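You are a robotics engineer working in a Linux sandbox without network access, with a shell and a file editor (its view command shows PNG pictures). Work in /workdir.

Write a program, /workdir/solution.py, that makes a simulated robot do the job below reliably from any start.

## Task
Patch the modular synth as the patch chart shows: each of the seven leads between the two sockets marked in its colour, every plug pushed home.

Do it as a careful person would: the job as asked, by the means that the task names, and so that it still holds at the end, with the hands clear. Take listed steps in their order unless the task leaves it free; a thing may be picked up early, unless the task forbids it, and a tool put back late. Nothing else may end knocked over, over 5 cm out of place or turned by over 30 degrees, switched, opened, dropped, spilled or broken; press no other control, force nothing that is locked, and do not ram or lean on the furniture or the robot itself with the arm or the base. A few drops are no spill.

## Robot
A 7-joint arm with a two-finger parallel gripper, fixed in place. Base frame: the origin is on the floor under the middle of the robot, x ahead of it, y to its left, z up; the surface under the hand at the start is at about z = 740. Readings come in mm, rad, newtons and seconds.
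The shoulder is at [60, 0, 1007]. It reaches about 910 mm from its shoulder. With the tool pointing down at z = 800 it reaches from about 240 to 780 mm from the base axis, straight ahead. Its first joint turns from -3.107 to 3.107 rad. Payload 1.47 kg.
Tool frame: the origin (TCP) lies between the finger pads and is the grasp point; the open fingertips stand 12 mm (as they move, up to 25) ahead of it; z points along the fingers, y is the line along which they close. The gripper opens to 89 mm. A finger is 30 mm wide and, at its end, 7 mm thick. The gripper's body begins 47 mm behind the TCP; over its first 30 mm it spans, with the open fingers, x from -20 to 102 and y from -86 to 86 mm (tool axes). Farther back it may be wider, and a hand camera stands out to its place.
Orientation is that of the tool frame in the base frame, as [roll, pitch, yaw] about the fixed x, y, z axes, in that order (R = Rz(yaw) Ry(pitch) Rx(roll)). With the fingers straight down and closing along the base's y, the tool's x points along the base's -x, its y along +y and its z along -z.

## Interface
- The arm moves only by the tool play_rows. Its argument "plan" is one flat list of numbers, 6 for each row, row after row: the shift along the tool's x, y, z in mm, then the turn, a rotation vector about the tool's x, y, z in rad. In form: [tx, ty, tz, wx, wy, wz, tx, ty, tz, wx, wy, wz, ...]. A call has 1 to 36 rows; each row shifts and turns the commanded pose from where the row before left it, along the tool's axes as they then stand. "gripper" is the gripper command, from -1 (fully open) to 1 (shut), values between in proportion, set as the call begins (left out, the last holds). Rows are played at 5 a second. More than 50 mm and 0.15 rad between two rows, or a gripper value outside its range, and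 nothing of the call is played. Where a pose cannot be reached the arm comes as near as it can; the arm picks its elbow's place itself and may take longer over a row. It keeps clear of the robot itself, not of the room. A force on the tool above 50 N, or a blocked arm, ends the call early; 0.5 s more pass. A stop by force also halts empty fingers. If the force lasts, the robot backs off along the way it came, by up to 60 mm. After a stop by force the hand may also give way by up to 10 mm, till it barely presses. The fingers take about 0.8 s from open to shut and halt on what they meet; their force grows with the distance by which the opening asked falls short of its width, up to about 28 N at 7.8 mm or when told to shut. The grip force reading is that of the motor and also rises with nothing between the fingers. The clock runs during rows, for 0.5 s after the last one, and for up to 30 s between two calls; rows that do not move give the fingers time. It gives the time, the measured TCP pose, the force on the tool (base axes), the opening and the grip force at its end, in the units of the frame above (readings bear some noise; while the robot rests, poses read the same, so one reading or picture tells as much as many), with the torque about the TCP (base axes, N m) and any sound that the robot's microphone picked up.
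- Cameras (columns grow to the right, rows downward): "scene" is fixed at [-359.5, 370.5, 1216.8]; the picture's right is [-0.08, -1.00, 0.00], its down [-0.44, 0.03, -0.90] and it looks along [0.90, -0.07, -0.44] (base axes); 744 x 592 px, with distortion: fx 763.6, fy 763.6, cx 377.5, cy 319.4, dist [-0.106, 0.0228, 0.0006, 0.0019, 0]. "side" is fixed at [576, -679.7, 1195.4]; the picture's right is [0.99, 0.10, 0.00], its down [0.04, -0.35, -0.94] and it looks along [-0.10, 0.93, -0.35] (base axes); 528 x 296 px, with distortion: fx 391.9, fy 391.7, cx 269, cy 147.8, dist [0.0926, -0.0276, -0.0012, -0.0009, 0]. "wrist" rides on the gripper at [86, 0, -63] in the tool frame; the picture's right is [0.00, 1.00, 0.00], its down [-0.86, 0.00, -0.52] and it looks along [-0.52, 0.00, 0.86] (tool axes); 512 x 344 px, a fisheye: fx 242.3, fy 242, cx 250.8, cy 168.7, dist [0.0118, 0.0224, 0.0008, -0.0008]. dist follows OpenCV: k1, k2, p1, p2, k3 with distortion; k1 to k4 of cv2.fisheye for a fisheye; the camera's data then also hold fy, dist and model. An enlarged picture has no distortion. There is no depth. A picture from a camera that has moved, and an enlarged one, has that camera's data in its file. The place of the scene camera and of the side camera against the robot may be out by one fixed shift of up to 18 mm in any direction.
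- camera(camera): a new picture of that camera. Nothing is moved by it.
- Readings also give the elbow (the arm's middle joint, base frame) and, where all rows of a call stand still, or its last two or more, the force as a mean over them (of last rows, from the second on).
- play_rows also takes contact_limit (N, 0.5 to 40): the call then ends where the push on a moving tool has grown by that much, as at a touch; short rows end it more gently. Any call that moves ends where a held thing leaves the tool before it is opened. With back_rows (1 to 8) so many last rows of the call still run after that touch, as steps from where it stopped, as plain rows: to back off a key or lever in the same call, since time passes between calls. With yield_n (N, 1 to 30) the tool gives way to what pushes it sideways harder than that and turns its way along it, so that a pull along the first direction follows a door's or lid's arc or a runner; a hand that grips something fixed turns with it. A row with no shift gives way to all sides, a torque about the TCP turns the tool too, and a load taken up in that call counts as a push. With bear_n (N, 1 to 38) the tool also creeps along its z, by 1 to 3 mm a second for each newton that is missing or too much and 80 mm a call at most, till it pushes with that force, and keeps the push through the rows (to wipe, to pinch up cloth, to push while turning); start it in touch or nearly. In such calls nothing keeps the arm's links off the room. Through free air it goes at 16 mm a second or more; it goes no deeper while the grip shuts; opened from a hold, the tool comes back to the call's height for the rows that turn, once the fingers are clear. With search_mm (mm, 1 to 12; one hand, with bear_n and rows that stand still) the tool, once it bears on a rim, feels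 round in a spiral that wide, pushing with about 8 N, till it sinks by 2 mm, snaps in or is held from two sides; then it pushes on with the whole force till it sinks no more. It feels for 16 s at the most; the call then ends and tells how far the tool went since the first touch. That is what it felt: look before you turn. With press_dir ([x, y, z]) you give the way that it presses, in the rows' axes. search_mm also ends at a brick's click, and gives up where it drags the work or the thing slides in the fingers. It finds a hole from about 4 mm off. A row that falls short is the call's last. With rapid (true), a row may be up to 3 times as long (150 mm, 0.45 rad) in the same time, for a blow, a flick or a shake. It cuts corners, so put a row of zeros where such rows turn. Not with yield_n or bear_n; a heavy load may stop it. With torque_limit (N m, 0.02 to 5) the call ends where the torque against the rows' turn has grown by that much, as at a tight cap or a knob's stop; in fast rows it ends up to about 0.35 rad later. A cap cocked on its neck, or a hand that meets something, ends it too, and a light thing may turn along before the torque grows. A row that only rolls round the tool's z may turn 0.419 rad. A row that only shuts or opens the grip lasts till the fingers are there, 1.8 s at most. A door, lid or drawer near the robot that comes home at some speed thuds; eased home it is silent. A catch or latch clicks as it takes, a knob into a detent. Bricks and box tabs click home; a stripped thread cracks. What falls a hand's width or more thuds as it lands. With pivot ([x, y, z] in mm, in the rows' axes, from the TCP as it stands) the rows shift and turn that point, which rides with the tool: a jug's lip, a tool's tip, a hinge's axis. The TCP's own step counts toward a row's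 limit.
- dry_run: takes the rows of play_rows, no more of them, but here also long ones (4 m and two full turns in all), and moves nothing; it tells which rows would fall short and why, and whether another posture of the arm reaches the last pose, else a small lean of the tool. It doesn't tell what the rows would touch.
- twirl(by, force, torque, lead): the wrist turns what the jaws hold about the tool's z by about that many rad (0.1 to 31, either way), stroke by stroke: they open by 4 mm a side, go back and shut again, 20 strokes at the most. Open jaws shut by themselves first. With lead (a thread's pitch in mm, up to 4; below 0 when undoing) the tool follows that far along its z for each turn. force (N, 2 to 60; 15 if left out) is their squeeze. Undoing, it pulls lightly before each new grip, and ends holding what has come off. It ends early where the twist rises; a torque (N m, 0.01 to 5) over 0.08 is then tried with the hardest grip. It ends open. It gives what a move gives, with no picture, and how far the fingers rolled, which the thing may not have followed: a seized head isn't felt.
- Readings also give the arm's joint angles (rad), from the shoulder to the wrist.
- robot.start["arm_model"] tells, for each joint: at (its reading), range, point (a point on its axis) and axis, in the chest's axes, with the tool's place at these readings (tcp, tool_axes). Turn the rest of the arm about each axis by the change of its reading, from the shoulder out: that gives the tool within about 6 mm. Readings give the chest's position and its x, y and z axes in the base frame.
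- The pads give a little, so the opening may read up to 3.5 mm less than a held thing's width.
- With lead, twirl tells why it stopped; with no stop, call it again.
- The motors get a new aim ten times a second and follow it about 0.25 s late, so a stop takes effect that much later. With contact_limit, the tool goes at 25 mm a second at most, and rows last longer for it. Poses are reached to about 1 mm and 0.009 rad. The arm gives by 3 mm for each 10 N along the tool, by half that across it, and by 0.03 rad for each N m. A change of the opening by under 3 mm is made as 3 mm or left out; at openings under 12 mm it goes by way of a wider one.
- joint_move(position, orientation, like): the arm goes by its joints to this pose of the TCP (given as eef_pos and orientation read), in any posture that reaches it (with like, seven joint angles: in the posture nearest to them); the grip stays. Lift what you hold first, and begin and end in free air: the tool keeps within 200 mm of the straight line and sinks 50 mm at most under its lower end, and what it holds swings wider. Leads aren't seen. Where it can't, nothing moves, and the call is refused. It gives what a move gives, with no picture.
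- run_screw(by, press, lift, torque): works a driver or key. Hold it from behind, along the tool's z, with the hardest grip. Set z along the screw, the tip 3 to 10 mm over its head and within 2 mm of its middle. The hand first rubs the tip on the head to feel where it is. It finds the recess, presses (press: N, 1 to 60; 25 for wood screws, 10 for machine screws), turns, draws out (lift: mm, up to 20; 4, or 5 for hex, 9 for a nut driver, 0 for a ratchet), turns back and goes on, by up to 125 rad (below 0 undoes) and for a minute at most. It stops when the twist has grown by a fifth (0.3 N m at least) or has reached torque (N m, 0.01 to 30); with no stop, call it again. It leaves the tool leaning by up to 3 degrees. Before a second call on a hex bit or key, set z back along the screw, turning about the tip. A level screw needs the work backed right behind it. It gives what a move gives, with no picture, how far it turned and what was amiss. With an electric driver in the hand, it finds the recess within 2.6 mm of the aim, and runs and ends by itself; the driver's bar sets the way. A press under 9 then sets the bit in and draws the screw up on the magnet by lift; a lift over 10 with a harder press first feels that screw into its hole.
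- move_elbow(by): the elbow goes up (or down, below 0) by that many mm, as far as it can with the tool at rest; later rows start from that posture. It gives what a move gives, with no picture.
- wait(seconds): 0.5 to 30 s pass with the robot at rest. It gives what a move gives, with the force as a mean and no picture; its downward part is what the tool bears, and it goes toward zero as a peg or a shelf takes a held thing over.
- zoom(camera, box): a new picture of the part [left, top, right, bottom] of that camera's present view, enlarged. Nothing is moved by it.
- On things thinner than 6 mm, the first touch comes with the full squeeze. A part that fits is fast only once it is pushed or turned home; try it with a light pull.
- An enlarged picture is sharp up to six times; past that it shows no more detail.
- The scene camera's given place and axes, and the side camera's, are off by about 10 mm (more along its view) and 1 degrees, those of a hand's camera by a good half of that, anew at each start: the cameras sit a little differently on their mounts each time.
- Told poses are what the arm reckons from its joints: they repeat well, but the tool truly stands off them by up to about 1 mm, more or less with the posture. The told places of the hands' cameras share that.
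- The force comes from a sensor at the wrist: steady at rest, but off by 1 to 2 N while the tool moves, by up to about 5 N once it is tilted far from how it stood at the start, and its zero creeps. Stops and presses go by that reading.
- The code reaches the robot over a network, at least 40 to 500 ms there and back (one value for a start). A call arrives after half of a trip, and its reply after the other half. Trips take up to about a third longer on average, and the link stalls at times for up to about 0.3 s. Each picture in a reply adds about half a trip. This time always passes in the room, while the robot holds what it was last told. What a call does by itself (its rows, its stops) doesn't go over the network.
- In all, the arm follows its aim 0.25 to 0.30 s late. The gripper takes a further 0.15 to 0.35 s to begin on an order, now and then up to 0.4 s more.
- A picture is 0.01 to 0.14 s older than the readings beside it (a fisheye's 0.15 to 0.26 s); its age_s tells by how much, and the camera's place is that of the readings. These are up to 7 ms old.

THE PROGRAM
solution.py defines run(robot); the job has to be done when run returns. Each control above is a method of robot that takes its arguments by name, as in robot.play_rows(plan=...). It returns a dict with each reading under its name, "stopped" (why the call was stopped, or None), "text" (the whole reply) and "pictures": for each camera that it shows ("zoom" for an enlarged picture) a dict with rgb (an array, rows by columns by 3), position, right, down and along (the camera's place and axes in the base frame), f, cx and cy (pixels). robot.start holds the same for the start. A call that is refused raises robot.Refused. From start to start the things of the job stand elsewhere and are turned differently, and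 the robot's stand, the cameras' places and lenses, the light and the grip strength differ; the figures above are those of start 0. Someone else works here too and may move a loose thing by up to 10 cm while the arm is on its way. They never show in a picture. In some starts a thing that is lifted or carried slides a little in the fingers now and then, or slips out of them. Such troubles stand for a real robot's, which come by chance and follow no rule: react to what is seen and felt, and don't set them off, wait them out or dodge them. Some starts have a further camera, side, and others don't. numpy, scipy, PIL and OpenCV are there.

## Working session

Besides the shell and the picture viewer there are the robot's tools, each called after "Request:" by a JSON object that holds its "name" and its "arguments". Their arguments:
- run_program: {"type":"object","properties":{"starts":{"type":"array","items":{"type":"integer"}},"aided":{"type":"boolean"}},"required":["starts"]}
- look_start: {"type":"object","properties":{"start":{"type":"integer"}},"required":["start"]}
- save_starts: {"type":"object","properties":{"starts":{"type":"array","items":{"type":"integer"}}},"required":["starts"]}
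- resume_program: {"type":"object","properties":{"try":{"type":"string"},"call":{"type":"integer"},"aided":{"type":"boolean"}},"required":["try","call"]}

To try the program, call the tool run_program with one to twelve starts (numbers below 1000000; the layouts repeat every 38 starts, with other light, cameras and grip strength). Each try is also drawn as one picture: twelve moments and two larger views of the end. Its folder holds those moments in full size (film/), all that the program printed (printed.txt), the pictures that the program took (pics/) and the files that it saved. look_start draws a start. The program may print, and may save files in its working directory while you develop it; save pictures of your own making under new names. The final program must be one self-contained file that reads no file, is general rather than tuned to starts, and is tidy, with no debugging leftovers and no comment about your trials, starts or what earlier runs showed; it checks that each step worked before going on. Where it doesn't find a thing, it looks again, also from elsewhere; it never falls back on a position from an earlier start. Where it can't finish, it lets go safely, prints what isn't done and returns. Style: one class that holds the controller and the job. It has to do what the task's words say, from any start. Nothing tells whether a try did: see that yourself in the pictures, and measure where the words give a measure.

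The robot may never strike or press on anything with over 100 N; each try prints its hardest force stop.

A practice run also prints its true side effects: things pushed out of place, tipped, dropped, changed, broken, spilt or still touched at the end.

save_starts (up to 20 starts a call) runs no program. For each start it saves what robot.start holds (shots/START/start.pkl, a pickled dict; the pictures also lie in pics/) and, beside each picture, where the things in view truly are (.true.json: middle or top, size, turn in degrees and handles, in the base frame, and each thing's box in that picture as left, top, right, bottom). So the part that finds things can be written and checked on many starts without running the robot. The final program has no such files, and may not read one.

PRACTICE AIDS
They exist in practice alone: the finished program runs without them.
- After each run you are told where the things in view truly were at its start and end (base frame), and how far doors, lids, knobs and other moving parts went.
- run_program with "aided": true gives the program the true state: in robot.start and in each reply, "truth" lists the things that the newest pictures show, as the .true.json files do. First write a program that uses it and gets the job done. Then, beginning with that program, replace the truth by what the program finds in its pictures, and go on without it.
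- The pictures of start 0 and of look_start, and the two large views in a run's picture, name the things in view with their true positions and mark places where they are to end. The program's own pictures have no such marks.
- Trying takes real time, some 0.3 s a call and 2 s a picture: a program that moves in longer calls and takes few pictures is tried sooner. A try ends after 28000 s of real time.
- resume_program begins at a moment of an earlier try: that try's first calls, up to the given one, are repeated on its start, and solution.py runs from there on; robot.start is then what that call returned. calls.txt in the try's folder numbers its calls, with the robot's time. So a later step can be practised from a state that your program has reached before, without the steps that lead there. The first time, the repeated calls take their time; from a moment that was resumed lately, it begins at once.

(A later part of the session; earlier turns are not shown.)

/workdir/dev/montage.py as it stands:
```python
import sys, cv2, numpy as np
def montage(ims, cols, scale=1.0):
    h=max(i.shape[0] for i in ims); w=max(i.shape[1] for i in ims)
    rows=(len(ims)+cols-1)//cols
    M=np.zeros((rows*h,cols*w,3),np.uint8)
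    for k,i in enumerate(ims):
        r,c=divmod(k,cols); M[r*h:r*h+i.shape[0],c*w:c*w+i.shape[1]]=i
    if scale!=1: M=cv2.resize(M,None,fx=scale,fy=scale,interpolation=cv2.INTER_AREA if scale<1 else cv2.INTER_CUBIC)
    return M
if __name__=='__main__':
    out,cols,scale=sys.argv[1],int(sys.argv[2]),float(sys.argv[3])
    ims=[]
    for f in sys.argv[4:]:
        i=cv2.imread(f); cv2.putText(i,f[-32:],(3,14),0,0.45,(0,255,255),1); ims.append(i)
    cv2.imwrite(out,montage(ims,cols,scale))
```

View /workdir/dev/out/m.png

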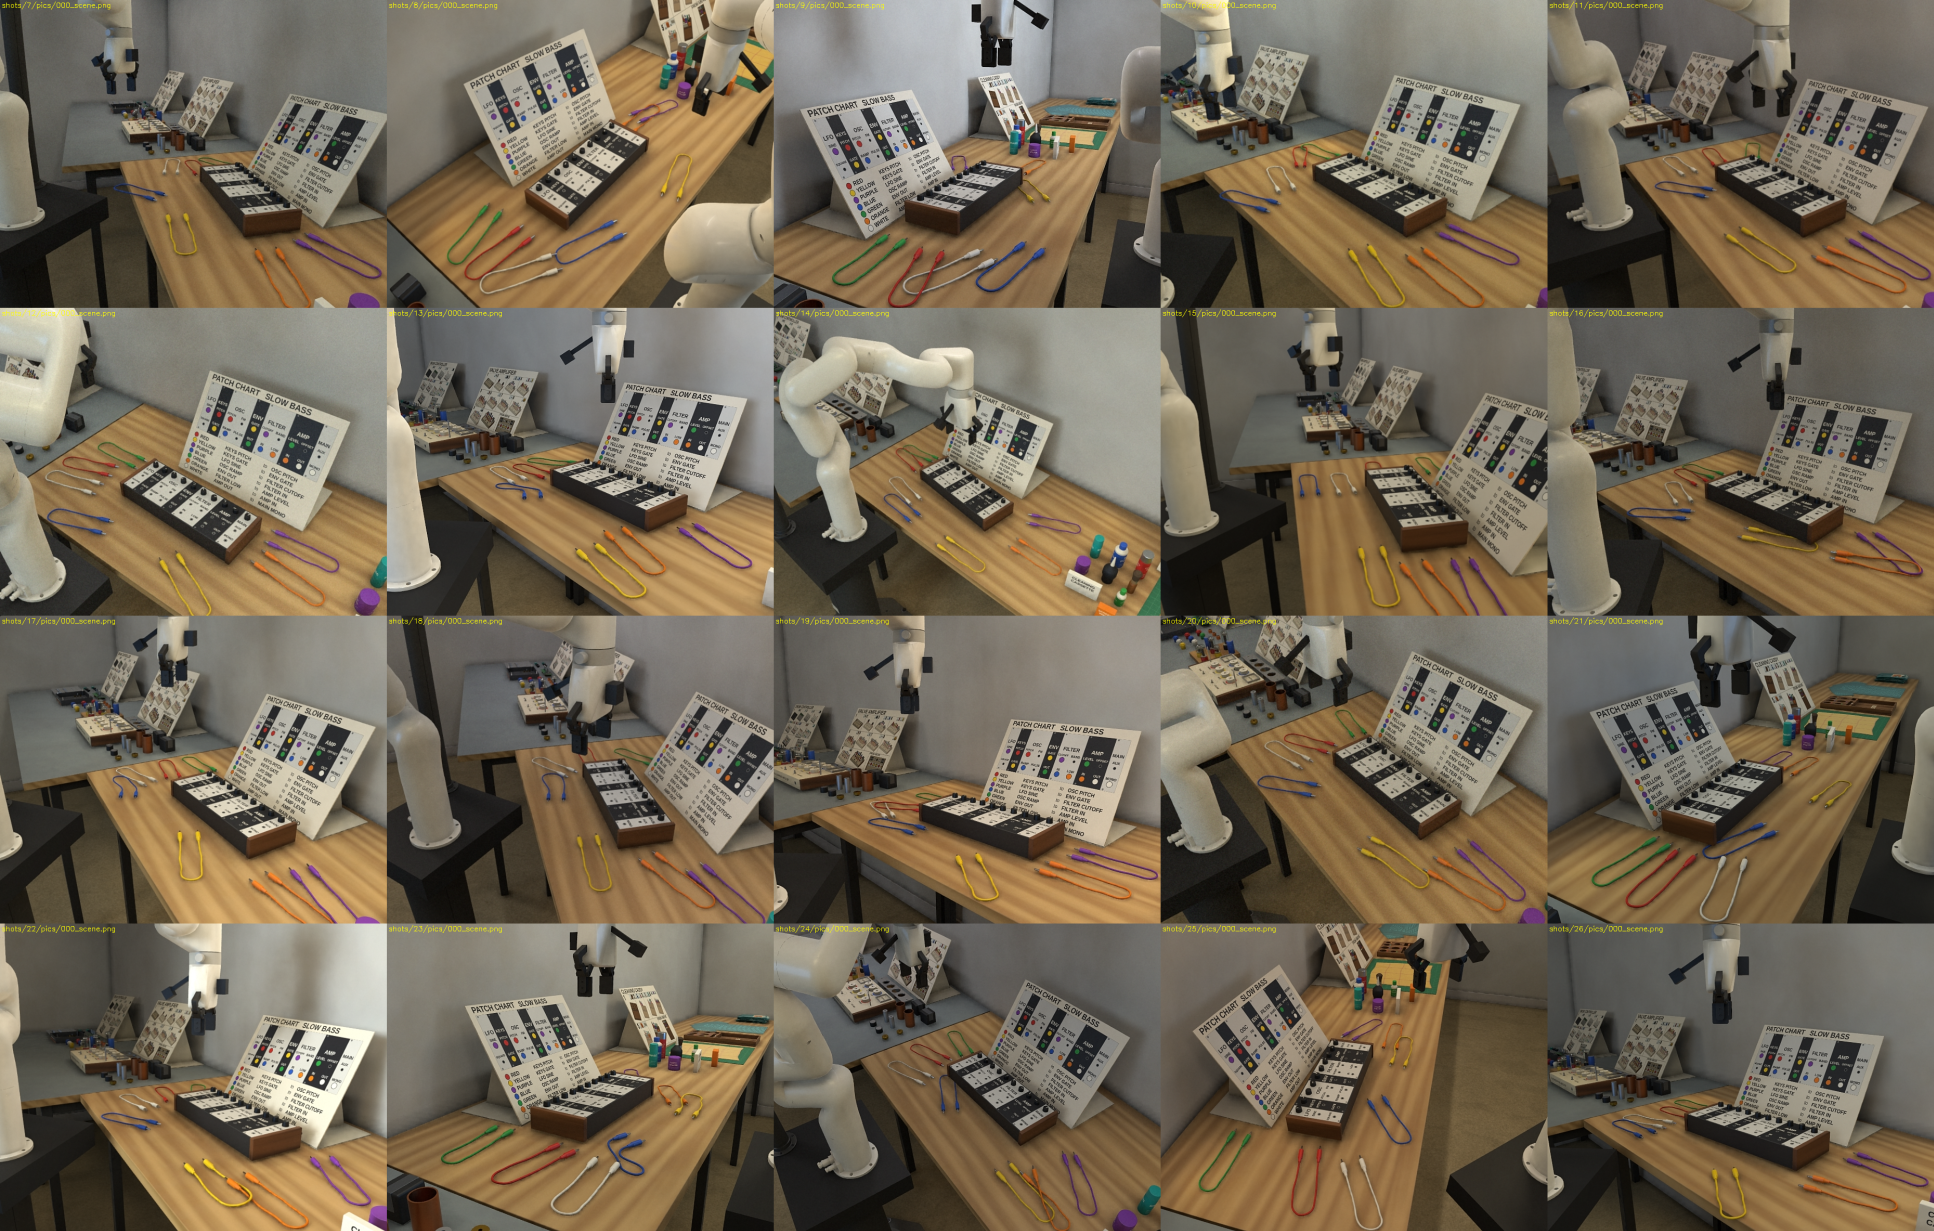

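```bash
cd /workdir; cat > dev/lib0.py <<'E'
import numpy as np, cv2, pickle, time
from scipy.spatial.transform import Rotation as Rot
np.set_printoptions(precision=2, suppress=True, linewidth=160)
def unit(v): v=np.asarray(v,float); return v/np.linalg.norm(v)
def pose_of(r): return np.array(r['eef_pos'],float), Rot.from_euler('xyz',r['orientation']).as_matrix()
def frame(z,x):
    z=unit(z); x=unit(np.asarray(x,float)-z*np.dot(x,z)); return np.c_[x,np.cross(z,x),z]
def rows_between(p0,R0,p1,R1,step=45,turn=0.14,n=None):
    w=Rot.from_matrix(R0.T@R1).as_rotvec()
    n=n or max(1,int(np.ceil(max(np.linalg.norm(p1-p0)/step,np.linalg.norm(w)/turn))))
    out=[];R=R0
    for i in range(n):
        out.append(list(R.T@(p1-p0)/n)+list(w/n)); R=R@Rot.from_rotvec(w/n).as_matrix()
    return out
class B:
    def __init__(s,robot):
        s.r=robot; s.last=robot.start; s.p,s.R=pose_of(robot.start); s.n=0
    def play(s,rows,**k):
        r=s.r.play_rows(plan=[float(x) for q in rows for x in q],**k); s.last=r; s.p,s.R=pose_of(r); return r
    def go(s,p,R=None,step=45,turn=0.14,**k):
        R=s.R if R is None else R; p=np.array(p,float)
        rows=rows_between(s.p,s.R,p,R,step,turn)
        while rows:
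            r=s.play(rows[:36],**k); rows=rows[36:]
            if r['stopped']: break
        print('go',p,'err',s.p-p,Rot.from_matrix(s.R@R.T).as_rotvec()*1000,'F',r['wrist_force'],'w',r['gripper_width'],r['grasp_force'],'t',r['t'],r['stopped'])
        return r
    def grip(s,g,n=4):
        r=s.play([[0]*6]*n,gripper=g); print('grip',g,r['gripper_width'],r['grasp_force'],r['wrist_force'],r['t']); return r
    def save(s,r,name):
        pickle.dump(dict(r,pose=(s.p,s.R)),open(name+'.pkl','wb')); return r
    def cam(s,c,name): return s.save(s.r.camera(camera=c),name)
    def zoom(s,c,box,name): return s.save(s.r.zoom(camera=c,box=[int(b) for b in box]),name)
E
cat > dev/e1.py <<'E'
def run(robot):
    b=B(robot)
    n=unit([0.72,0.69,0])   # toward the chart
    c=np.array([500,260,790.])
    R=frame([0,0,-1],-n)
    r=b.go(c-n*20+[0,0,200],R); print(r['text']); print(list(r), list(r['pictures']))
    r=b.cam('wrist','a'); print(r['text'])
    r=b.zoom('wrist',[128,60,384,232],'b'); print(r['text'], {k:(v if k!='rgb' else v.shape) for k,v in r['pictures']['zoom'].items()})
    r=b.zoom('wrist',[0,0,512,344],'b2'); print(r['text'], {k:(v if k!='rgb' else v.shape) for k,v in r['pictures']['zoom'].items()})
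    r=b.zoom('wrist',[200,100,300,200],'b3'); print(r['text'], {k:(v if k!='rgb' else v.shape) for k,v in r['pictures']['zoom'].items()})
    r=b.zoom('scene',[180,90,480,360],'c'); print(r['text'], {k:(v if k!='rgb' else v.shape) for k,v in r['pictures']['zoom'].items()})
    r=b.zoom('scene',[280,260,560,440],'d')
    r=b.zoom('scene',[230,390,330,470],'e')
    b.go(c-n*60+[0,0,100],R)
    b.cam('wrist','f'); b.zoom('wrist',[128,60,384,232],'g')
    b.go([350,430,850],frame([0,0,-1],[-1,0,0]))
    b.cam('wrist','h'); b.zoom('wrist',[176,100,336,210],'i')
    b.zoom('scene',[150,50,450,450],'j')
    for g in (0,0.5,0.7,1):
        b.grip(g,6)
    b.cam('wrist','k')
    b.zoom('scene',[150,50,450,450],'l')
    b.zoom('side',[150,20,330,180],'m')
    r=robot.dry_run(plan=[0,0,-100,0,0,0,-900,0,0,0,0,0]); print(r)
E
cat dev/lib0.py dev/e1.py > solution.py
```

```text
(no output)
```

Request:
{"name": "run_program", "arguments": {"starts": [0], "aided": true}}

```text
start 0: the program ran to its end; ended at 25 s after 23 calls; force stops 0; side effects: none; picture: runs/003_start0/film.png
truly, at the start (base frame, mm): red patch lead middle [283.0, 505.0, 742.0]; red patch plug middle [331.0, 419.0, 745.0], turned -135.0 degrees; red patch plug middle [364.0, 448.0, 745.0], turned -135.0 degrees; yellow patch lead middle [489.0, -21.0, 742.0]; yellow patch plug middle [442.0, 67.0, 745.0], turned -162.0 degrees; yellow patch plug middle [485.0, 79.0, 745.0], turned -162.0 degrees; purple patch lead middle [802.0, -9.0, 742.0]; purple patch plug middle [735.0, 65.0, 745.0], turned -148.0 degrees; purple patch plug middle [773.0, 86.0, 745.0], turned -147.0 degrees; blue patch lead middle [153.0, 332.0, 742.0]; blue patch plug middle [233.0, 273.0, 745.0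], turned -111.0 degrees; blue patch plug middle [250.0, 314.0, 745.0], turned -111.0 degrees; green patch lead middle [442.0, 588.0, 742.0]; green patch plug middle [495.0, 503.0, 745.0], turned -132.0 degrees; green patch plug middle [526.0, 534.0, 745.0], turned -132.0 degrees; orange patch lead middle [719.0, -47.0, 742.0]
truly, at the end (base frame, mm): red patch lead middle [283.0, 505.0, 742.0]; red patch plug middle [331.0, 419.0, 745.0], turned -135.0 degrees; red patch plug middle [364.0, 448.0, 745.0], turned -135.0 degrees; yellow patch lead middle [489.0, -21.0, 742.0]; yellow patch plug middle [442.0, 67.0, 745.0], turned -162.0 degrees; yellow patch plug middle [485.0, 79.0, 745.0], turned -162.0 degrees; purple patch lead middle [802.0, -9.0, 742.0]; purple patch plug middle [735.0, 65.0, 745.0], turned -148.0 degrees; purple patch plug middle [773.0, 86.0, 745.0], turned -147.0 degrees; blue patch lead middle [153.0, 332.0, 742.0]; blue patch plug middle [233.0, 273.0, 745.0], turned -111.0 degrees; blue patch plug middle [250.0, 314.0, 745.0], turned -111.0 degrees; green patch lead middle [442.0, 588.0, 742.0]; green patch plug middle [495.0, 503.0, 745.0], turned -132.0 degrees; green patch plug middle [526.0, 534.0, 745.0], turned -132.0 degrees; orange patch lead middle [719.0, -47.0, 742.0]
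745.0], [348.0, 466.0, 745.0], [256.0, 556.0, 742.0], [233.0, 532.0, 742.0]], 'top_z': 745.0}, {'name': 'red patch plug', 'centre': [331.0, 419.0, 745.0], 'size': [10.0, 10.0, 50.0], 'yaw': -135.0, 'tilt': 90, 'foot_top_z': [740.0, 750.0]}, {'name': 'red patch plug', 'centre': [364.0, 448.0, 745.0], 'size': [10.0, 10.0, 50.0], 'yaw': -135.0, 'tilt': 90, 'foot_top_z': [740.0, 750.0]}, {'name': 'yellow patch lead', 'centre': [489.0, -21.0, 742.0], 'corners': [[487.0, -83.0, 742.0], [518.0, -76.0, 742.0], [491.0, 55.0, 745.0], [448.0, 44.0, 745.0]], 'top_z': 745.0}, {'name': 'yellow patch plug', 'centre': [442.0, 67.0, 745.0], 'size': [10.0, 10.0, 50.0], 'yaw': -162.0, 'tilt': 90, 'foot_top_z': [740.0, 750.0]}, {'name': 'yellow patch plug', 'centre': [485.0, 79.0, 745.0], 'size': [10.0, 10.0, 50.0], 'yaw': -162.0, 'tilt': 90, 'foot_top_z': [740.0, 750.0]}, {'name': 'purple patch lead', 'centre': [802.0, -9.0, 742.0], 'corners': [[815.0, -69.0, 742.0], [844.0, -56.0, 742.0], [785.0, 66.0, 745.0], [747.0, 44.0, 745.0]], 'top_z': 745.0}, {'name': 'purple patch plug', 'centre': [735.0, 65.0, 745.0], 'size': [10.0, 10.0, 50.0], 'yaw': -148.0, 'tilt': 90, 'foot_top_z': [740.0, 750.0]}, {'name': 'purple patch plug', 'centre': [773.0, 86.0, 745.0], 'size': [10.0, 10.0, 50.0], 'yaw': -147.0, 'tilt': 90, 'foot_top_z': [740.0, 750.0]}, {'name': 'blue patch lead', 'centre': [153.0, 332.0, 742.0], 'corners': [[93.0, 340.0, 742.0], [211.0, 283.0, 745.0], [228.0, 323.0, 745.0], [108.0, 368.0, 742.0]], 'top_z': 745.0}, {'name': 'blue patch plug', 'centre': [233.0, 273.0, 745.0], 'size': [10.0, 10.0, 50.0], 'yaw': -111.0, 'tilt': 90, 'foot_top_z': [740.0, 750.0]}, {'name': 'blue patch plug', 'centre': [250.0, 314.0, 745.0], 'size': [10.0, 10.0, 50.0], 'yaw': -111.0, 'tilt': 90, 'foot_top_z':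 [740.0, 750.0]}, {'name': 'green patch lead', 'centre': [442.0, 588.0, 742.0], 'corners': [[388.0, 617.0, 742.0], [478.0, 520.0, 745.0], [509.0, 551.0, 745.0], [413.0, 641.0, 742.0]], 'top_z': 745.0}, {'name': 'green patch plug', 'centre': [495.0, 503.0, 745.0], 'size': [10.0, 10.0, 50.0], 'yaw': -132.0, 'tilt': 90, 'foot_top_z': [740.0, 750.0]}, {'name': 'green patch plug', 'centre': [526.0, 534.0, 745.0], 'size': [10.0, 10.0, 50.0], 'yaw': -132.0, 'tilt': 90, 'foot_top_z': [740.0, 750.0]}, {'name': 'orange patch lead', 'centre': [719.0, -47.0, 742.0], 'corners': [[737.0, -106.0, 742.0], [765.0, -89.0, 742.0], [696.0, 26.0, 745.0], [660.0, 1.0, 745.0]], 'top_z': 745.0}], 'pictures': {}}
```

```bash
cd /workdir; ls runs/003_start0 runs/003_start0/pics; cut -c1-420 runs/003_start0/printed.txt | grep -v "^truth"; cat runs/003_start0/calls.txt | cut -c1-150
```

```text
runs/003_start0:
a.pkl
b.pkl
b2.pkl
b3.pkl
c.pkl
calls.txt
d.pkl
e.pkl
f.pkl
film
film.png
g.pkl
h.pkl
i.pkl
j.pkl
k.pkl
l.pkl
m.pkl
pics
printed.txt
solution.py

runs/003_start0/pics:
000_scene.json
000_scene.png
000_side.json
000_side.png
000_wrist.json
000_wrist.png
002_wrist.json
002_wrist.png
003_zoom.json
003_zoom.png
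004_zoom.json
004_zoom.png
006_zoom.json
006_zoom.png
007_zoom.json
007_zoom.png
008_zoom.json
008_zoom.png
009_zoom.json
009_zoom.png
011_wrist.json
011_wrist.png
012_zoom.json
012_zoom.png
015_wrist.json
015_wrist.png
016_zoom.json
016_zoom.png
017_zoom.json
017_zoom.png
024_wrist.json
024_wrist.png
025_zoom.json
025_zoom.png
026_zoom.json
026_zoom.png
go [485.56 246.16 990.  ] err [ 0.14  0.54 -0.5 ] [2.59 2.49 2.47] F [-0.1, 0.4, -0.1] w 88.8 0.1 t 3.8 None
t: 3.8
eef_pos: [485.7, 246.7, 989.5]
orientation: [3.138, 0.0, -2.375]
wrist_force: [-0.1, 0.4, -0.1]
ft_torque: [-0.06, -0.01, 0.0]
gripper_width: 88.8
grasp_force: 0.1
joint angles: [2.428, -0.99, -1.347, 1.826, -0.951, 1.611, -2.716]
elbow: [273.9, -117.0, 1177.0]
joints allow a turn about the tool's z of: [6.283, -0.349]
chest position: [-0.2, 0.0, 1007.1]
chest axes: [[1.0, 0.0, 0.0], [0.0, 1.0, -0.0001], [0.0, 0.0001, 1.0]]
['stopped', 'text', 't', 'eef_pos', 'orientation', 'wrist_force', 'ft_torque', 'gripper_width', 'grasp_force', 'joint angles', 'elbow', "joints allow a turn about the tool's z of", 'chest position', 'chest axes', 'truth', 'pictures'] []
taken
1.69 times; it has an f, cx and cy of its own {'position': array([ 423.7,  187.4, 1053.3]), 'right': array([-0.69,  0.72,  0.  ]), 'down': array([0.62, 0.59, 0.52]), 'along': array([ 0.37,  0.36, -0.85]), 'f': 410.1, 'cx': 243.3, 'cy': 304.7, 'age_s': 0.217, 'rgb': (512, 512, 3)}
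0.49 times; it has an f, cx and cy of its own {'position': array([ 423.7,  187.4, 1053.3]), 'right': array([-0.69,  0.72,  0.  ]), 'down': array([0.62, 0.59, 0.52]), 'along': array([ 0.37,  0.36, -0.85]), 'f': 119.4, 'cx': 255.8, 'cy': 255.8, 'age_s': 0.222, 'rgb': (512, 512, 3)}
4.91 times; it has an f, cx and cy of its own {'position': array([ 423.7,  187.4, 1053.3]), 'right': array([-0.69,  0.72,  0.  ]), 'down': array([0.62, 0.59, 0.52]), 'along': array([ 0.37,  0.36, -0.85]), 'f': 1190.9, 'cx': 260.1, 'cy': 353.4, 'age_s': 0.213, 'rgb': (512, 512, 3)}
2.15 times; it has an f, cx and cy of its own {'position': array([-359.5,  370.5, 1216.8]), 'right': array([-0.08, -1.  ,  0.  ]), 'down': array([-0.44,  0.03, -0.9 ]), 'along': array([ 0.9 , -0.07, -0.44]), 'f': 1640.8, 'cx': 477.1, 'cy': 502.0, 'age_s': 0.028, 'rgb': (590, 744, 3)}
go [456.68 218.49 890.  ] err [-0.38 -0.09  0.8 ] [ 1.81 -1.04 -1.53] F [-0.3, -0.2, 0.1] w 88.8 0.0 t 8.5 None
go [350. 430. 850.] err [ 1.4 -0.3 -1.7] [-3.6  -2.99 -6.6 ] F [0.5, -0.2, -0.1] w 88.8 0.1 t 11.4 None
grip 0 44.5 0.0 [-0.2, -0.1, 0.0] 15.4
grip 0.5 22.4 0.1 [-0.2, 0.0, 0.1] 18.1
grip 0.7 13.1 0.1 [-0.4, 0.0, -0.1] 20.5
grip 1 0.0 21.0 [-0.1, -0.2, 0.1] 23.2
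{'stopped': None, 'text': 'would fall short: row 2 (row 2: joint 1 at its end (1 is at the shoulder); short by 788.0 mm and 0.0 rad; no clear posture reaches the last pose from here)', 'would fall short': 'row 2 (row 2: joint 1 at its end (1 is at the shoulder); short by 788.0 mm and 0.0 rad; no clear posture reaches the last pose from here)', 'truth': [{'name': 'red patch lead', 'centre': [283.0, 505.0, 742.0], 'cor
1 3.8 s play_rows
2 4.1 s camera
3 4.6 s zoom
4 5.0 s zoom
5 5.5 s zoom
6 6.0 s zoom
7 6.4 s zoom
8 6.9 s zoom
9 8.5 s play_rows
10 8.8 s camera
11 9.2 s zoom
12 11.4 s play_rows
13 11.7 s camera
14 12.2 s zoom
15 12.6 s zoom
16 15.4 s play_rows
17 18.1 s play_rows
18 20.5 s play_rows
19 23.2 s play_rows
20 23.5 s camera
21 23.9 s zoom
22 24.4 s zoom
23 24.8 s dry_run
```

```bash
cd /workdir; P=runs/003_start0/pics; python3 dev/montage.py dev/out/m.png 3 1 $P/{003,006,007,008,009,012}_zoom.png;  python3 dev/montage.py dev/out/m2.png 3 1 $P/{016,017,025,026}_zoom.png $P/{015,024}_wrist.png
```

```text
(no output)
```

View /workdir/dev/out/m.png

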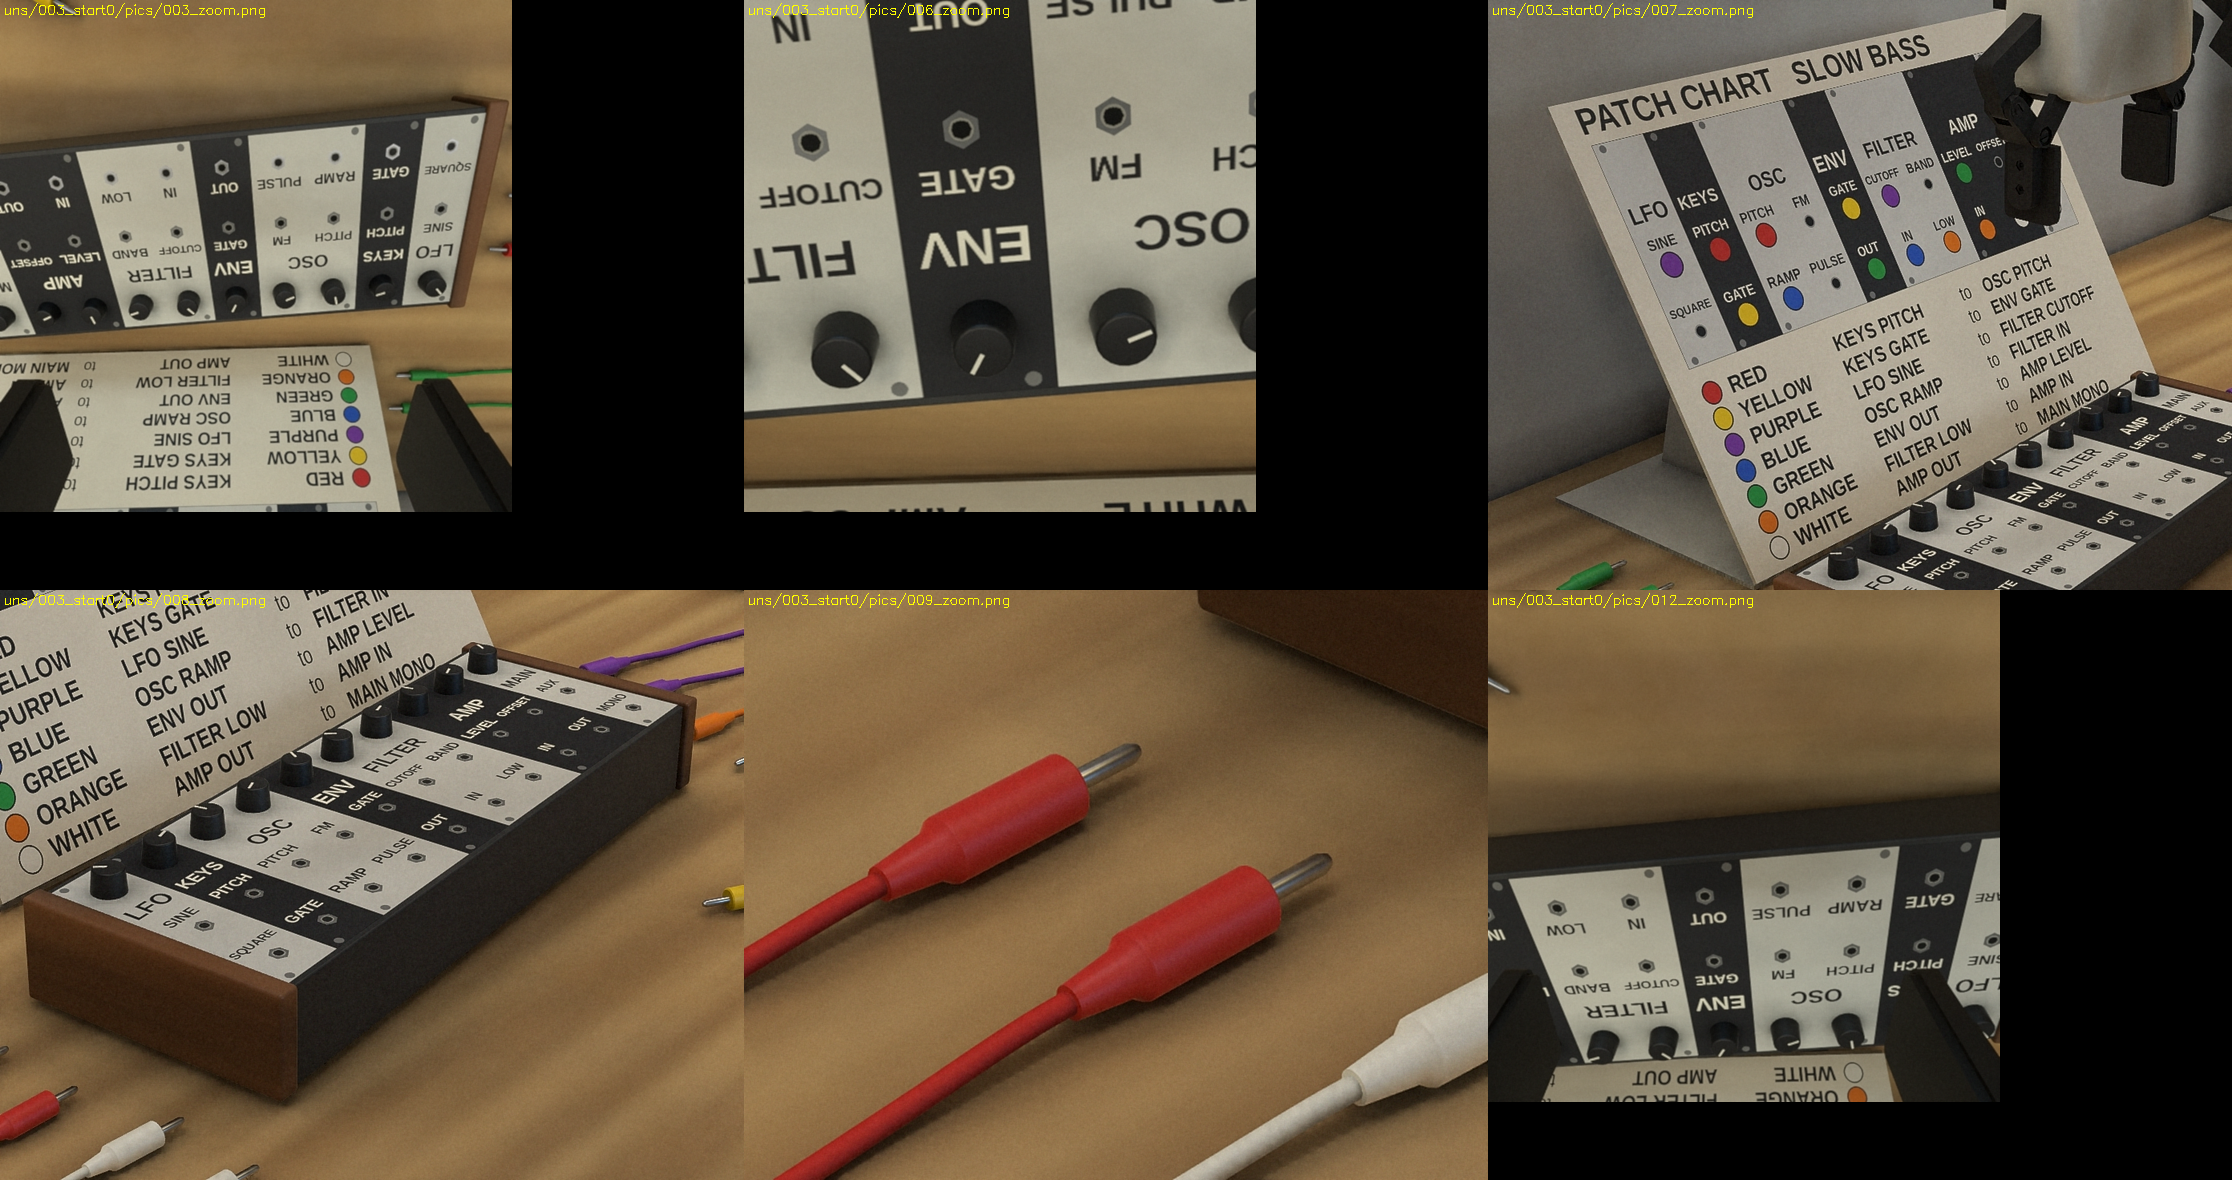

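View /workdir/dev/out/m2.png

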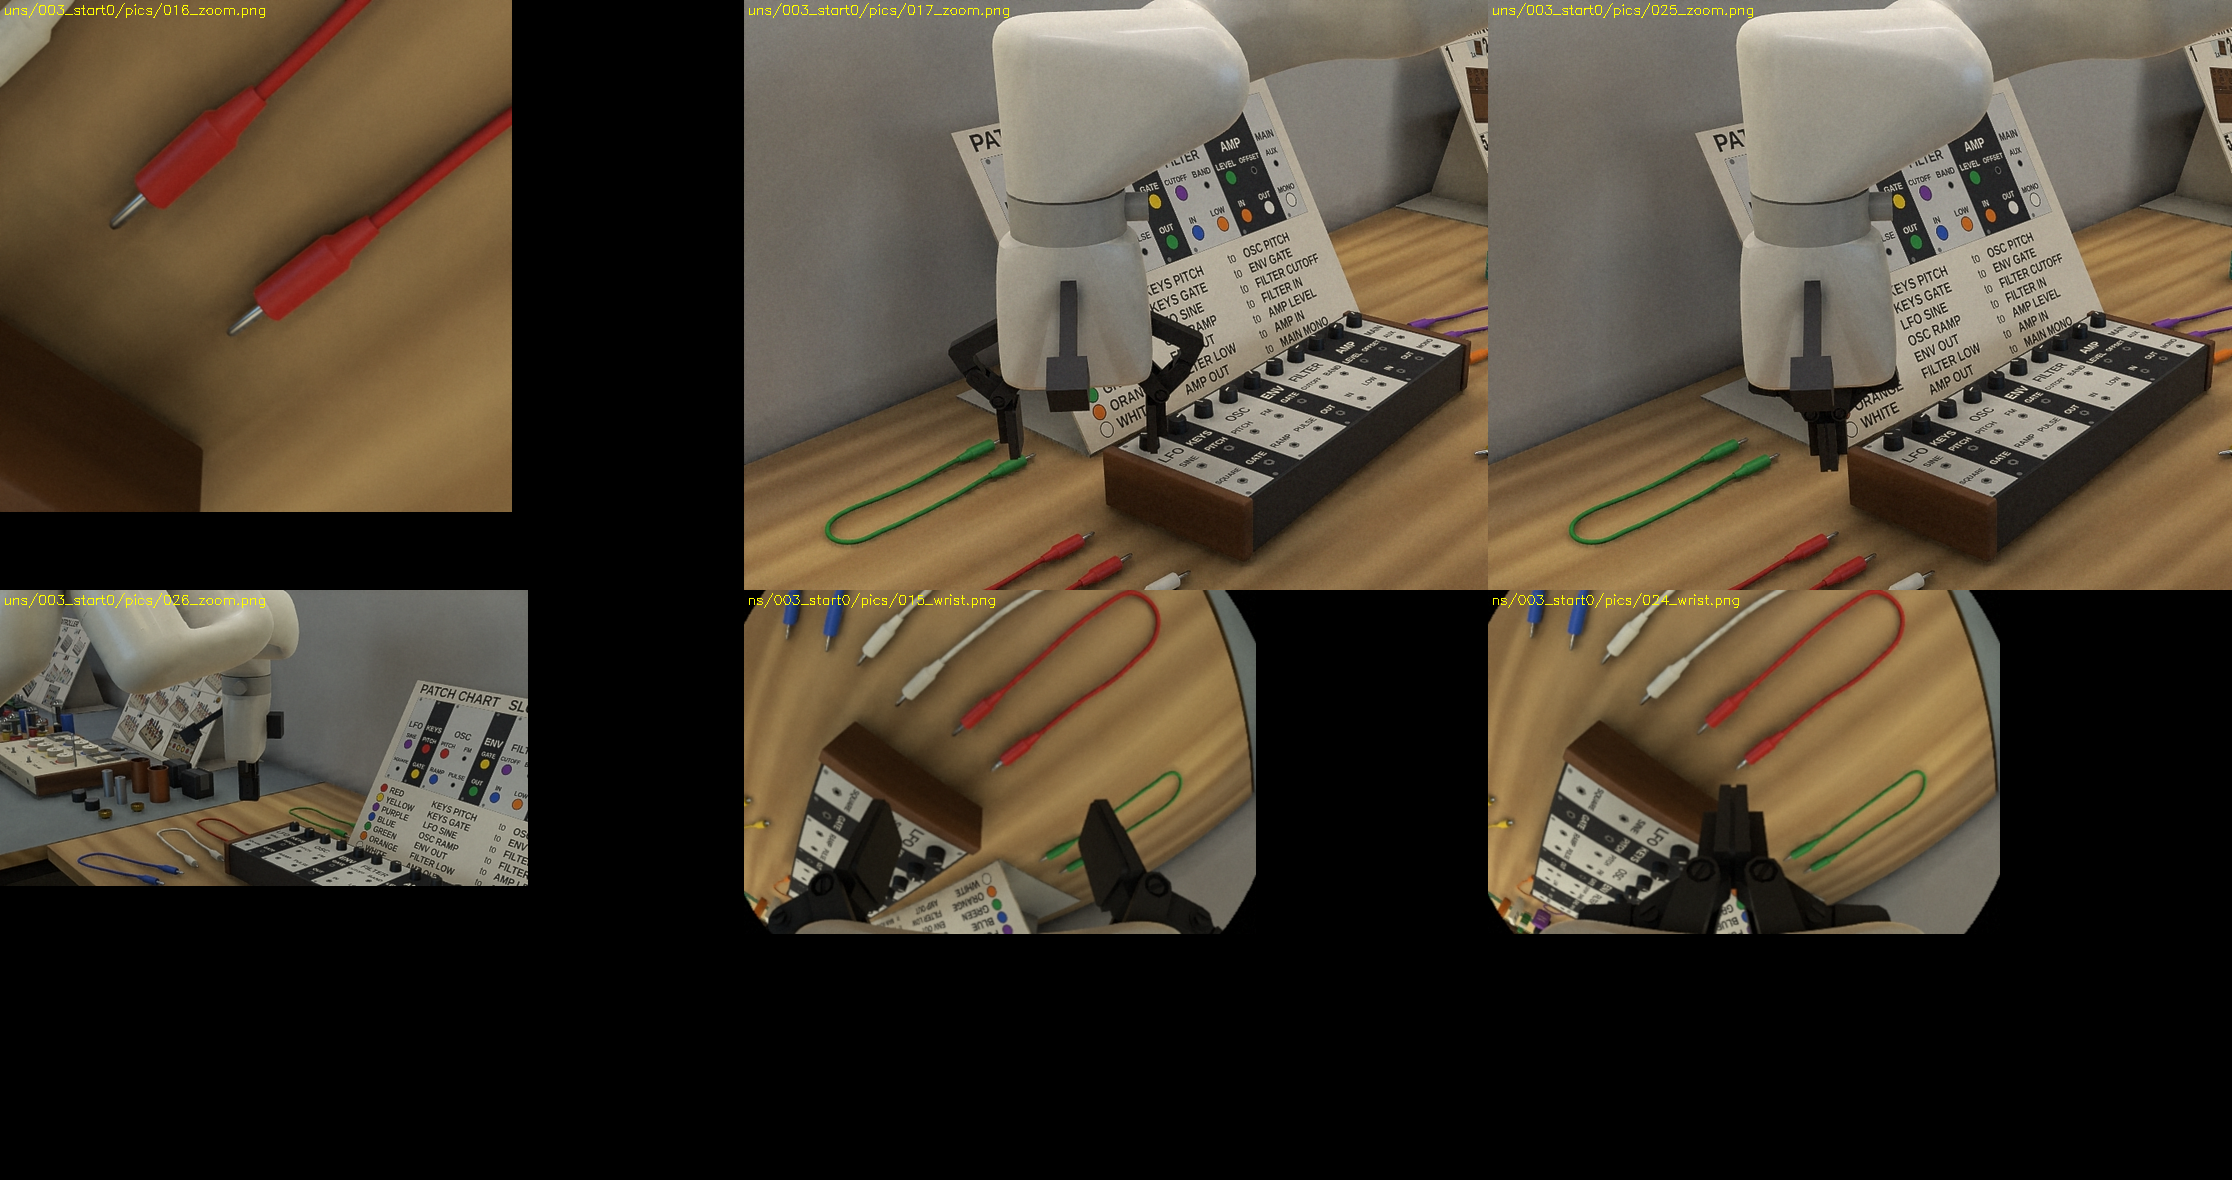

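```bash
cd /workdir; cat > dev/geo.py <<'E'
import numpy as np, pickle, cv2
np.set_printoptions(precision=2, suppress=True, linewidth=160)
def load(run,name):
    r=pickle.load(open(f'runs/{run}/{name}.pkl','rb')); p=list(r['pictures'].values())[0]; return p
def ray(p,uv):
    d=p['along']+p['right']*(uv[0]-p['cx'])/p['f']+p['down']*(uv[1]-p['cy'])/p['f']; return d/np.linalg.norm(d)
def onz(p,uv,z):
    d=ray(p,uv); return p['position']+d*(z-p['position'][2])/d[2]
def tri(obs):
    A=np.zeros((3,3));b=np.zeros(3)
    for p,uv in obs:
        d=ray(p,uv);M=np.eye(3)-np.outer(d,d);A+=M;b+=M@p['position']
    return np.linalg.solve(A,b)
E
python3 - <<'E'
import sys; sys.path.insert(0,'dev')
from geo import *
R='003_start0'
b,g,d,c,e=[load(R,n) for n in ['b','g','d','c','e']]
S={'f4':((221.5,167.5),(1709-1488,895-590),(1175-744,828-590-0)),
'b4':((228.5,227.5),(1714-1488,961-590),(0,0)),
'f1':((393,151),(1934-1488,877-590),(0,0)),
'b1':((387,214),(1922-1488,945-590),(0,0)),
'f6':((110.5,178),(1557-1488,908-590),(0,0)),
'b6':((125,236),(1580-1488,971-590),(0,0))}
for k,v in S.items(): print(k,tri([(b,v[0]),(g,v[1])]))
for z in (785,790,795):
  print(z,[onz(d,uv,z) for uv in [(279,952-590),(204,925-590),(633,707-590),(567,690-590)]])
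print('corner',onz(d,(292,1104-590),740),onz(d,(31,996-590),740))
print('chart foot',onz(c,(1757-1488,585),740))
print('plug',[onz(e,uv,745) for uv in [(1332-744,858-590),(1262-744,892-590),(1135-744,968-590),(1068-744,1003-590)]])
r=pickle.load(open(f'runs/{R}/b.pkl','rb')); print(r.keys()); print(r['pictures']['zoom'])
E
```

```text
f4 [475.5  220.02 787.95]
b4 [501.68 248.7  790.21]
f1 [395.81 288.45 789.59]
b1 [421.91 318.99 788.96]
f6 [529.18 172.4  790.01]
b6 [554.23 201.76 791.48]
785 [array([377.15, 305.91, 785.  ]), array([402.7, 336.4, 785. ]), array([623.46,  93.04, 785.  ]), array([649.46, 123.57, 785.  ])]
790 [array([368.62, 306.66, 790.  ]), array([393.87, 336.79, 790.  ]), array([612.07,  96.25, 790.  ]), array([637.77, 126.43, 790.  ])]
795 [array([360.09, 307.41, 795.  ]), array([385.05, 337.19, 795.  ]), array([600.69,  99.47, 795.  ]), array([626.09, 129.29, 795.  ])]
corner [329.96 304.34 740.  ] [423.34 413.85 740.  ]
chart foot [508.83 429.54 740.  ]
plug [array([341.25, 392.22, 745.  ]), array([333.08, 402.55, 745.  ]), array([315.05, 420.68, 745.  ]), array([307.09, 429.99, 745.  ])]
dict_keys(['stopped', 'text', '1.69 times; it has an f, cx and cy of its own', 'truth', 'pictures', 'pose'])
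{'position': array([ 423.7,  187.4, 1053.3]), 'right': array([-0.69,  0.72,  0.  ]), 'down': array([0.62, 0.59, 0.52]), 'along': array([ 0.37,  0.36, -0.85]), 'f': 410.1, 'cx': 243.3, 'cy': 304.7, 'age_s': 0.217, 'rgb': array([[[138, 106,  67],
        [134, 103,  64],
        [132, 102,  63],
        ...,
        [150, 121,  78],
        [147, 118,  76],
        [148, 120,  76]],

       [[137, 105,  67],
        [135, 104,  65],
        [132, 101,  63],
        ...,
        [149, 119,  76],
        [148, 120,  77],
        [149, 122,  78]],

       [[137, 105,  66],
        [137, 105,  66],
        [135, 103,  64],
        ...,
        [150, 121,  77],
        [151, 122,  79],
        [152, 124,  80]],

       ...,

       [[ 29,  29,  24],
        [ 29,  28,  23],
        [ 30,  28,  23],
        ...,
        [ 25,  24,  20],
        [ 24,  24,  20],
        [ 25,  24,  21]],

       [[ 29,  28,  23],
        [ 28,  27,  22],
        [ 29,  27,  21],
        ...,
        [ 26,  23,  19],
        [ 25,  23,  20],
        [ 27,  26,  22]],

       [[ 31,  29,  24],
        [ 29,  27,  24],
        [ 28,  27,  22],
        ...,
        [ 24,  23,  18],
        [ 26,  24,  20],
        [ 26,  26,  20]]], shape=(512, 512, 3), dtype=uint8)}
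```

```bash
cd /workdir; cat > dev/kin.py <<'E'
import numpy as np, pickle
from scipy.spatial.transform import Rotation as Rot
def hat(a): return np.array([[0,-a[2],a[1]],[a[2],0,-a[0]],[-a[1],a[0],0]])
class Kin:
    def __init__(s,start):
        m=start['arm_model']; c=np.array(start['chest position'])
        s.at=np.array(m['at']); s.lim=np.array(m['range']); s.pt=np.array(m['point'])+c
        s.ax=np.array(m['axis']); s.ax/=np.linalg.norm(s.ax,axis=1)[:,None]
        s.tcp=np.array(m['tcp'])+c; s.R0=Rot.from_matrix(np.array(m['tool_axes']).T).as_matrix()
        s.K=[hat(a) for a in s.ax]; s.K2=[k@k for k in s.K]
    def fk(s,q):
        R=np.eye(3);t=np.zeros(3);P=[];A=[]
        for i in range(7):
            P.append(R@s.pt[i]+t);A.append(R@s.ax[i]); d=q[i]-s.at[i]
            Q=np.eye(3)+np.sin(d)*s.K[i]+(1-np.cos(d))*s.K2[i]
            t=t+R@(s.pt[i]-Q@s.pt[i]);R=R@Q
        return R@s.tcp+t,R@s.R0,np.array(P),np.array(A)
    def ik(s,p,R,q,n=60,margin=0.05):
        q=np.array(q,float)
        for i in range(n):
            x,Q,P,A=s.fk(q)
            e=np.r_[(p-x)/300,Rot.from_matrix(R@Q.T).as_rotvec()]
            if np.linalg.norm(e)<1e-3: return q,True
            J=np.r_[np.cross(A,x-P).T/300,A.T]
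            dq=J.T@np.linalg.solve(J@J.T+1e-3*np.eye(6),e)
            dq*=min(1,0.4/np.abs(dq).max())
            q=np.clip(q+dq,s.lim[:,0]+margin,s.lim[:,1]-margin)
        return q,False
E
python3 - <<'E'
import sys; sys.path.insert(0,'dev')
from kin import *; from lib0 import *
st=pickle.load(open('shots/0/start.pkl','rb')); k=Kin(st)
print(k.fk([2.428, -0.99, -1.347, 1.826, -0.951, 1.611, -2.716])[:2])
print(k.fk([0]*7)[0], k.fk([0]*7)[2], k.fk([0]*7)[3],k.fk([0]*7)[1])
for r in (400,450,500,550,600,650):
  for yaw in (0,20,40):
    z=np.array([np.cos(np.radians(yaw)),np.sin(np.radians(yaw)),-0.1]); R=frame(z,[0,0,1])
    p=np.array([r-20,0,808.])
    q,ok=k.ik(p,R,[0,0,0,0.8,0,-0.6,0]); x,Q,P,A=k.fk(q)
    print(r,yaw,ok,q,'elbow',P[3],'wrist',P[5],P[6])
E
```

```text
(array([485.48, 246.56, 989.72]), array([[-0.72, -0.69, -0.  ],
       [-0.69,  0.72,  0.  ],
       [ 0.  ,  0.  , -1.  ]]))
[ -41.34   -0.05 1889.4 ] [[  59.8    -0.1  1007.1 ]
 [  59.8    -0.1  1007.1 ]
 [  59.8    -0.15 1300.12]
 [ 112.29   -0.15 1300.08]
 [  34.74   -0.11 1642.6 ]
 [  34.74   -0.11 1642.6 ]
 [ -41.29   -0.09 1739.6 ]] [[ 0.  0.  1.]
 [-0.  1.  0.]
 [-0.  0.  1.]
 [ 0.  1.  0.]
 [-0. -0.  1.]
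 [ 0.  1.  0.]
 [-0. -0.  1.]] [[-1. -0. -0.]
 [ 0. -1. -0.]
 [-0. -0.  1.]]
400 0 False [ 3.   -0.43  3.    3.11  3.    1.95  3.  ] elbow [ 226.31  -30.31 1251.95] wrist [163.8  -33.85 906.39] [258.47 -47.1  828.61]
400 20 True [ 0.8  -1.6  -2.86  2.94 -1.41 -0.39 -1.4 ] elbow [-133.   -218.72  946.91] wrist [122.39 -14.13 819.44] [239.93 -51.03 822.85]
400 40 True [-0.74  1.09 -0.1   2.63 -1.49 -1.61 -0.56] elbow [ 266.16 -194.67 1097.39] wrist [ 161.07 -131.13  768.38] [265.85 -95.79 822.8 ]
450 0 False [ 0.01  1.52 -0.    3.11  0.02 -1.61  0.03] elbow [355.06   4.06 969.71] wrist [ 20.29  -0.99 863.74] [107.5   -1.62 776.66]
450 20 True [-0.93  1.2   0.28  2.74 -1.03 -1.61 -0.81] elbow [ 246.55 -223.98 1067.06] wrist [175.53 -34.18 780.25] [289.97 -50.95 822.8 ]
450 40 True [-0.64  1.05 -0.06  2.51 -1.36 -1.61 -0.41] elbow [ 283.4  -169.51 1106.58] wrist [ 217.32 -139.41  762.99] [315.86 -95.79 822.79]
500 0 False [ 0.    1.16 -0.    2.69  0.   -1.61  0.  ] elbow [ 349.47    0.56 1075.57] wrist [186.44  -0.31 764.52] [309.68  -0.22 764.11]
500 20 True [-0.77  1.13  0.3   2.62 -0.89 -1.61 -0.62] elbow [ 275.87 -188.2  1087.9 ] wrist [228.35 -44.63 770.95] [339.97 -50.97 822.8 ]
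500 40 True [-0.52  1.04 -0.06  2.38 -1.25 -1.61 -0.25] elbow [ 300.3  -142.6  1109.32] wrist [ 274.4  -148.44  759.14] [365.86 -95.81 822.8 ]
550 0 False [ 0.    1.08 -0.    2.51  0.   -1.61  0.  ] elbow [ 342.76    0.   1099.46] wrist [264.56  -0.11 757.1 ] [383.82  -0.06 788.17]
550 20 False [-0.57  1.07  0.22  2.47 -0.76 -1.61 -0.4 ] elbow [ 303.14 -141.89 1103.39] wrist [282.55 -58.52 762.87] [389.99 -50.96 822.76]
550 40 True [-0.4   1.06 -0.11  2.21 -1.15 -1.61 -0.08] elbow [ 316.61 -114.25 1105.16] wrist [ 332.32 -158.2   757.1 ] [415.87 -95.81 822.79]
600 0 False [ 0.    1.05  0.    2.36  0.   -1.61  0.  ] elbow [ 339.99   -0.14 1107.53] wrist [324.75  -0.06 756.68] [436.46  -0.04 808.72]
600 20 False [-0.31  1.05  0.03  2.29 -0.64 -1.61 -0.14] elbow [ 326.8   -83.87 1108.52] wrist [338.57 -76.61 757.61] [440.15 -50.89 822.49]
600 40 True [-0.27  1.1  -0.19  2.02 -1.05 -1.61  0.1 ] elbow [ 331.74  -85.18 1093.16] wrist [ 391.14 -168.69  757.27] [465.88 -95.82 822.79]
650 0 True [-0.    1.05  0.    2.21  0.   -1.59 -0.  ] elbow [ 340.47   -0.16 1106.19] wrist [376.83  -0.06 756.89] [480.92  -0.04 822.88]
650 20 True [-0.04  1.09 -0.21  2.1  -0.5  -1.6   0.15] elbow [ 342.56  -23.79 1097.  ] wrist [395.98 -97.02 757.72] [489.92 -51.01 822.9 ]
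650 40 True [-0.14  1.18 -0.31  1.81 -0.94 -1.61  0.3 ] elbow [ 344.97  -56.15 1071.38] wrist [ 451.06 -180.03  760.37] [515.88 -95.83 822.79]
```

```bash
cd /workdir; cat >> dev/lib0.py <<'E'
def boxat(pic,X,half):
    d=np.array(X)-pic['position']; z=d@pic['along']; x,y=d@pic['right']/z,d@pic['down']/z
    if pic.get('model')=='fisheye':
        r=np.hypot(x,y); k=np.arctan(r)/max(r,1e-9)
    else:
        k=1+pic['dist'][0]*(x*x+y*y)
    u,v=pic['cx']+pic['f']*x*k,pic['cy']+pic['f']*y*k; h=half*pic['f']/z
    H,W=pic['rgb'].shape[:2]; hv=h*(H/W if pic.get('model')!='fisheye' else 1)
    return [max(0,u-h),max(0,v-hv),min(W,u+h),min(H,v+hv)]
def J(r): print('   q',r['joint angles'],r['elbow'],r.get('ft_torque'),[l for l in r['text'].split('\n') if not l.startswith(('t:','eef','orie','wrist_f','ft_','gripper_w','grasp_f','joint','elbow','chest','truth'))])
UP=np.array([0,0,1.])
def rot(ax,a): return Rot.from_rotvec(unit(ax)*a).as_matrix()
E
cat > dev/e2.py <<'E'
def run(robot):
    b=B(robot); P=robot.start['pictures']
    u=np.array([0.7545,-0.6564,0]); v=np.array([0.6564,0.7545,0]); f1=np.array([395.8,288.5,789.5])
    a=np.array([-0.309,0.951,0]); c=np.array([442,67,745.]); th=np.radians(60)
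    R0=frame(-UP,a)
    J(b.go([400,0,900],R0,gripper=0.5))
    J(b.go([400,0,775],R0))
    J(b.go([400,0,755],R0,step=2,contact_limit=3))
    J(b.go([400,0,800],R0))
    R=frame(a*np.sin(th)-UP*np.cos(th),UP)
    corner=c-6.5*a; corner[2]=740.5
    p=corner-R@[-15,0,25]
    J(b.go(p+UP*60,R))
    b.zoom('side',boxat(P['side'],p+UP*100-a*80,200),'a')
    b.cam('wrist','b')
    J(b.go(p+UP*8,R))
    J(b.go(p-UP*5,R,step=1,contact_limit=3))
    b.zoom('scene',boxat(P['scene'],p-a*70,150),'c')
    b.zoom('scene',boxat(P['scene'],c,50),'d')
    J(b.go(b.p+UP*0.8,R))
    J(b.grip(1,6))
    b.zoom('scene',boxat(P['scene'],c,50),'e')
    b.zoom('wrist',[190,140,310,260],'f')
    J(b.go(b.p+UP*80,R))
    b.zoom('scene',boxat(P['scene'],c+UP*80,50),'g')
    b.zoom('wrist',[190,140,310,260],'h')
    Ri=frame(v*np.cos(th)-UP*np.sin(th),-v)
    s=f1+3*35*u+40*v
    print('sock',s)
    pi=s+UP*(17.5+14+15)+v*4.5-Ri@[-15,0,25]
    J(b.go(pi+UP*20-v*60,Ri,step=20,turn=0.1))
    J(b.go(pi,Ri,step=20))
    b.cam('scene','i')
    b.zoom('scene',boxat(P['scene'],s+UP*30,70),'j')
    b.zoom('side',boxat(P['side'],s+UP*30,120),'k')
    b.zoom('wrist',[190,120,310,240],'l')
E
cat dev/lib0.py dev/e2.py > solution.py
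```

```text
(no output)
```

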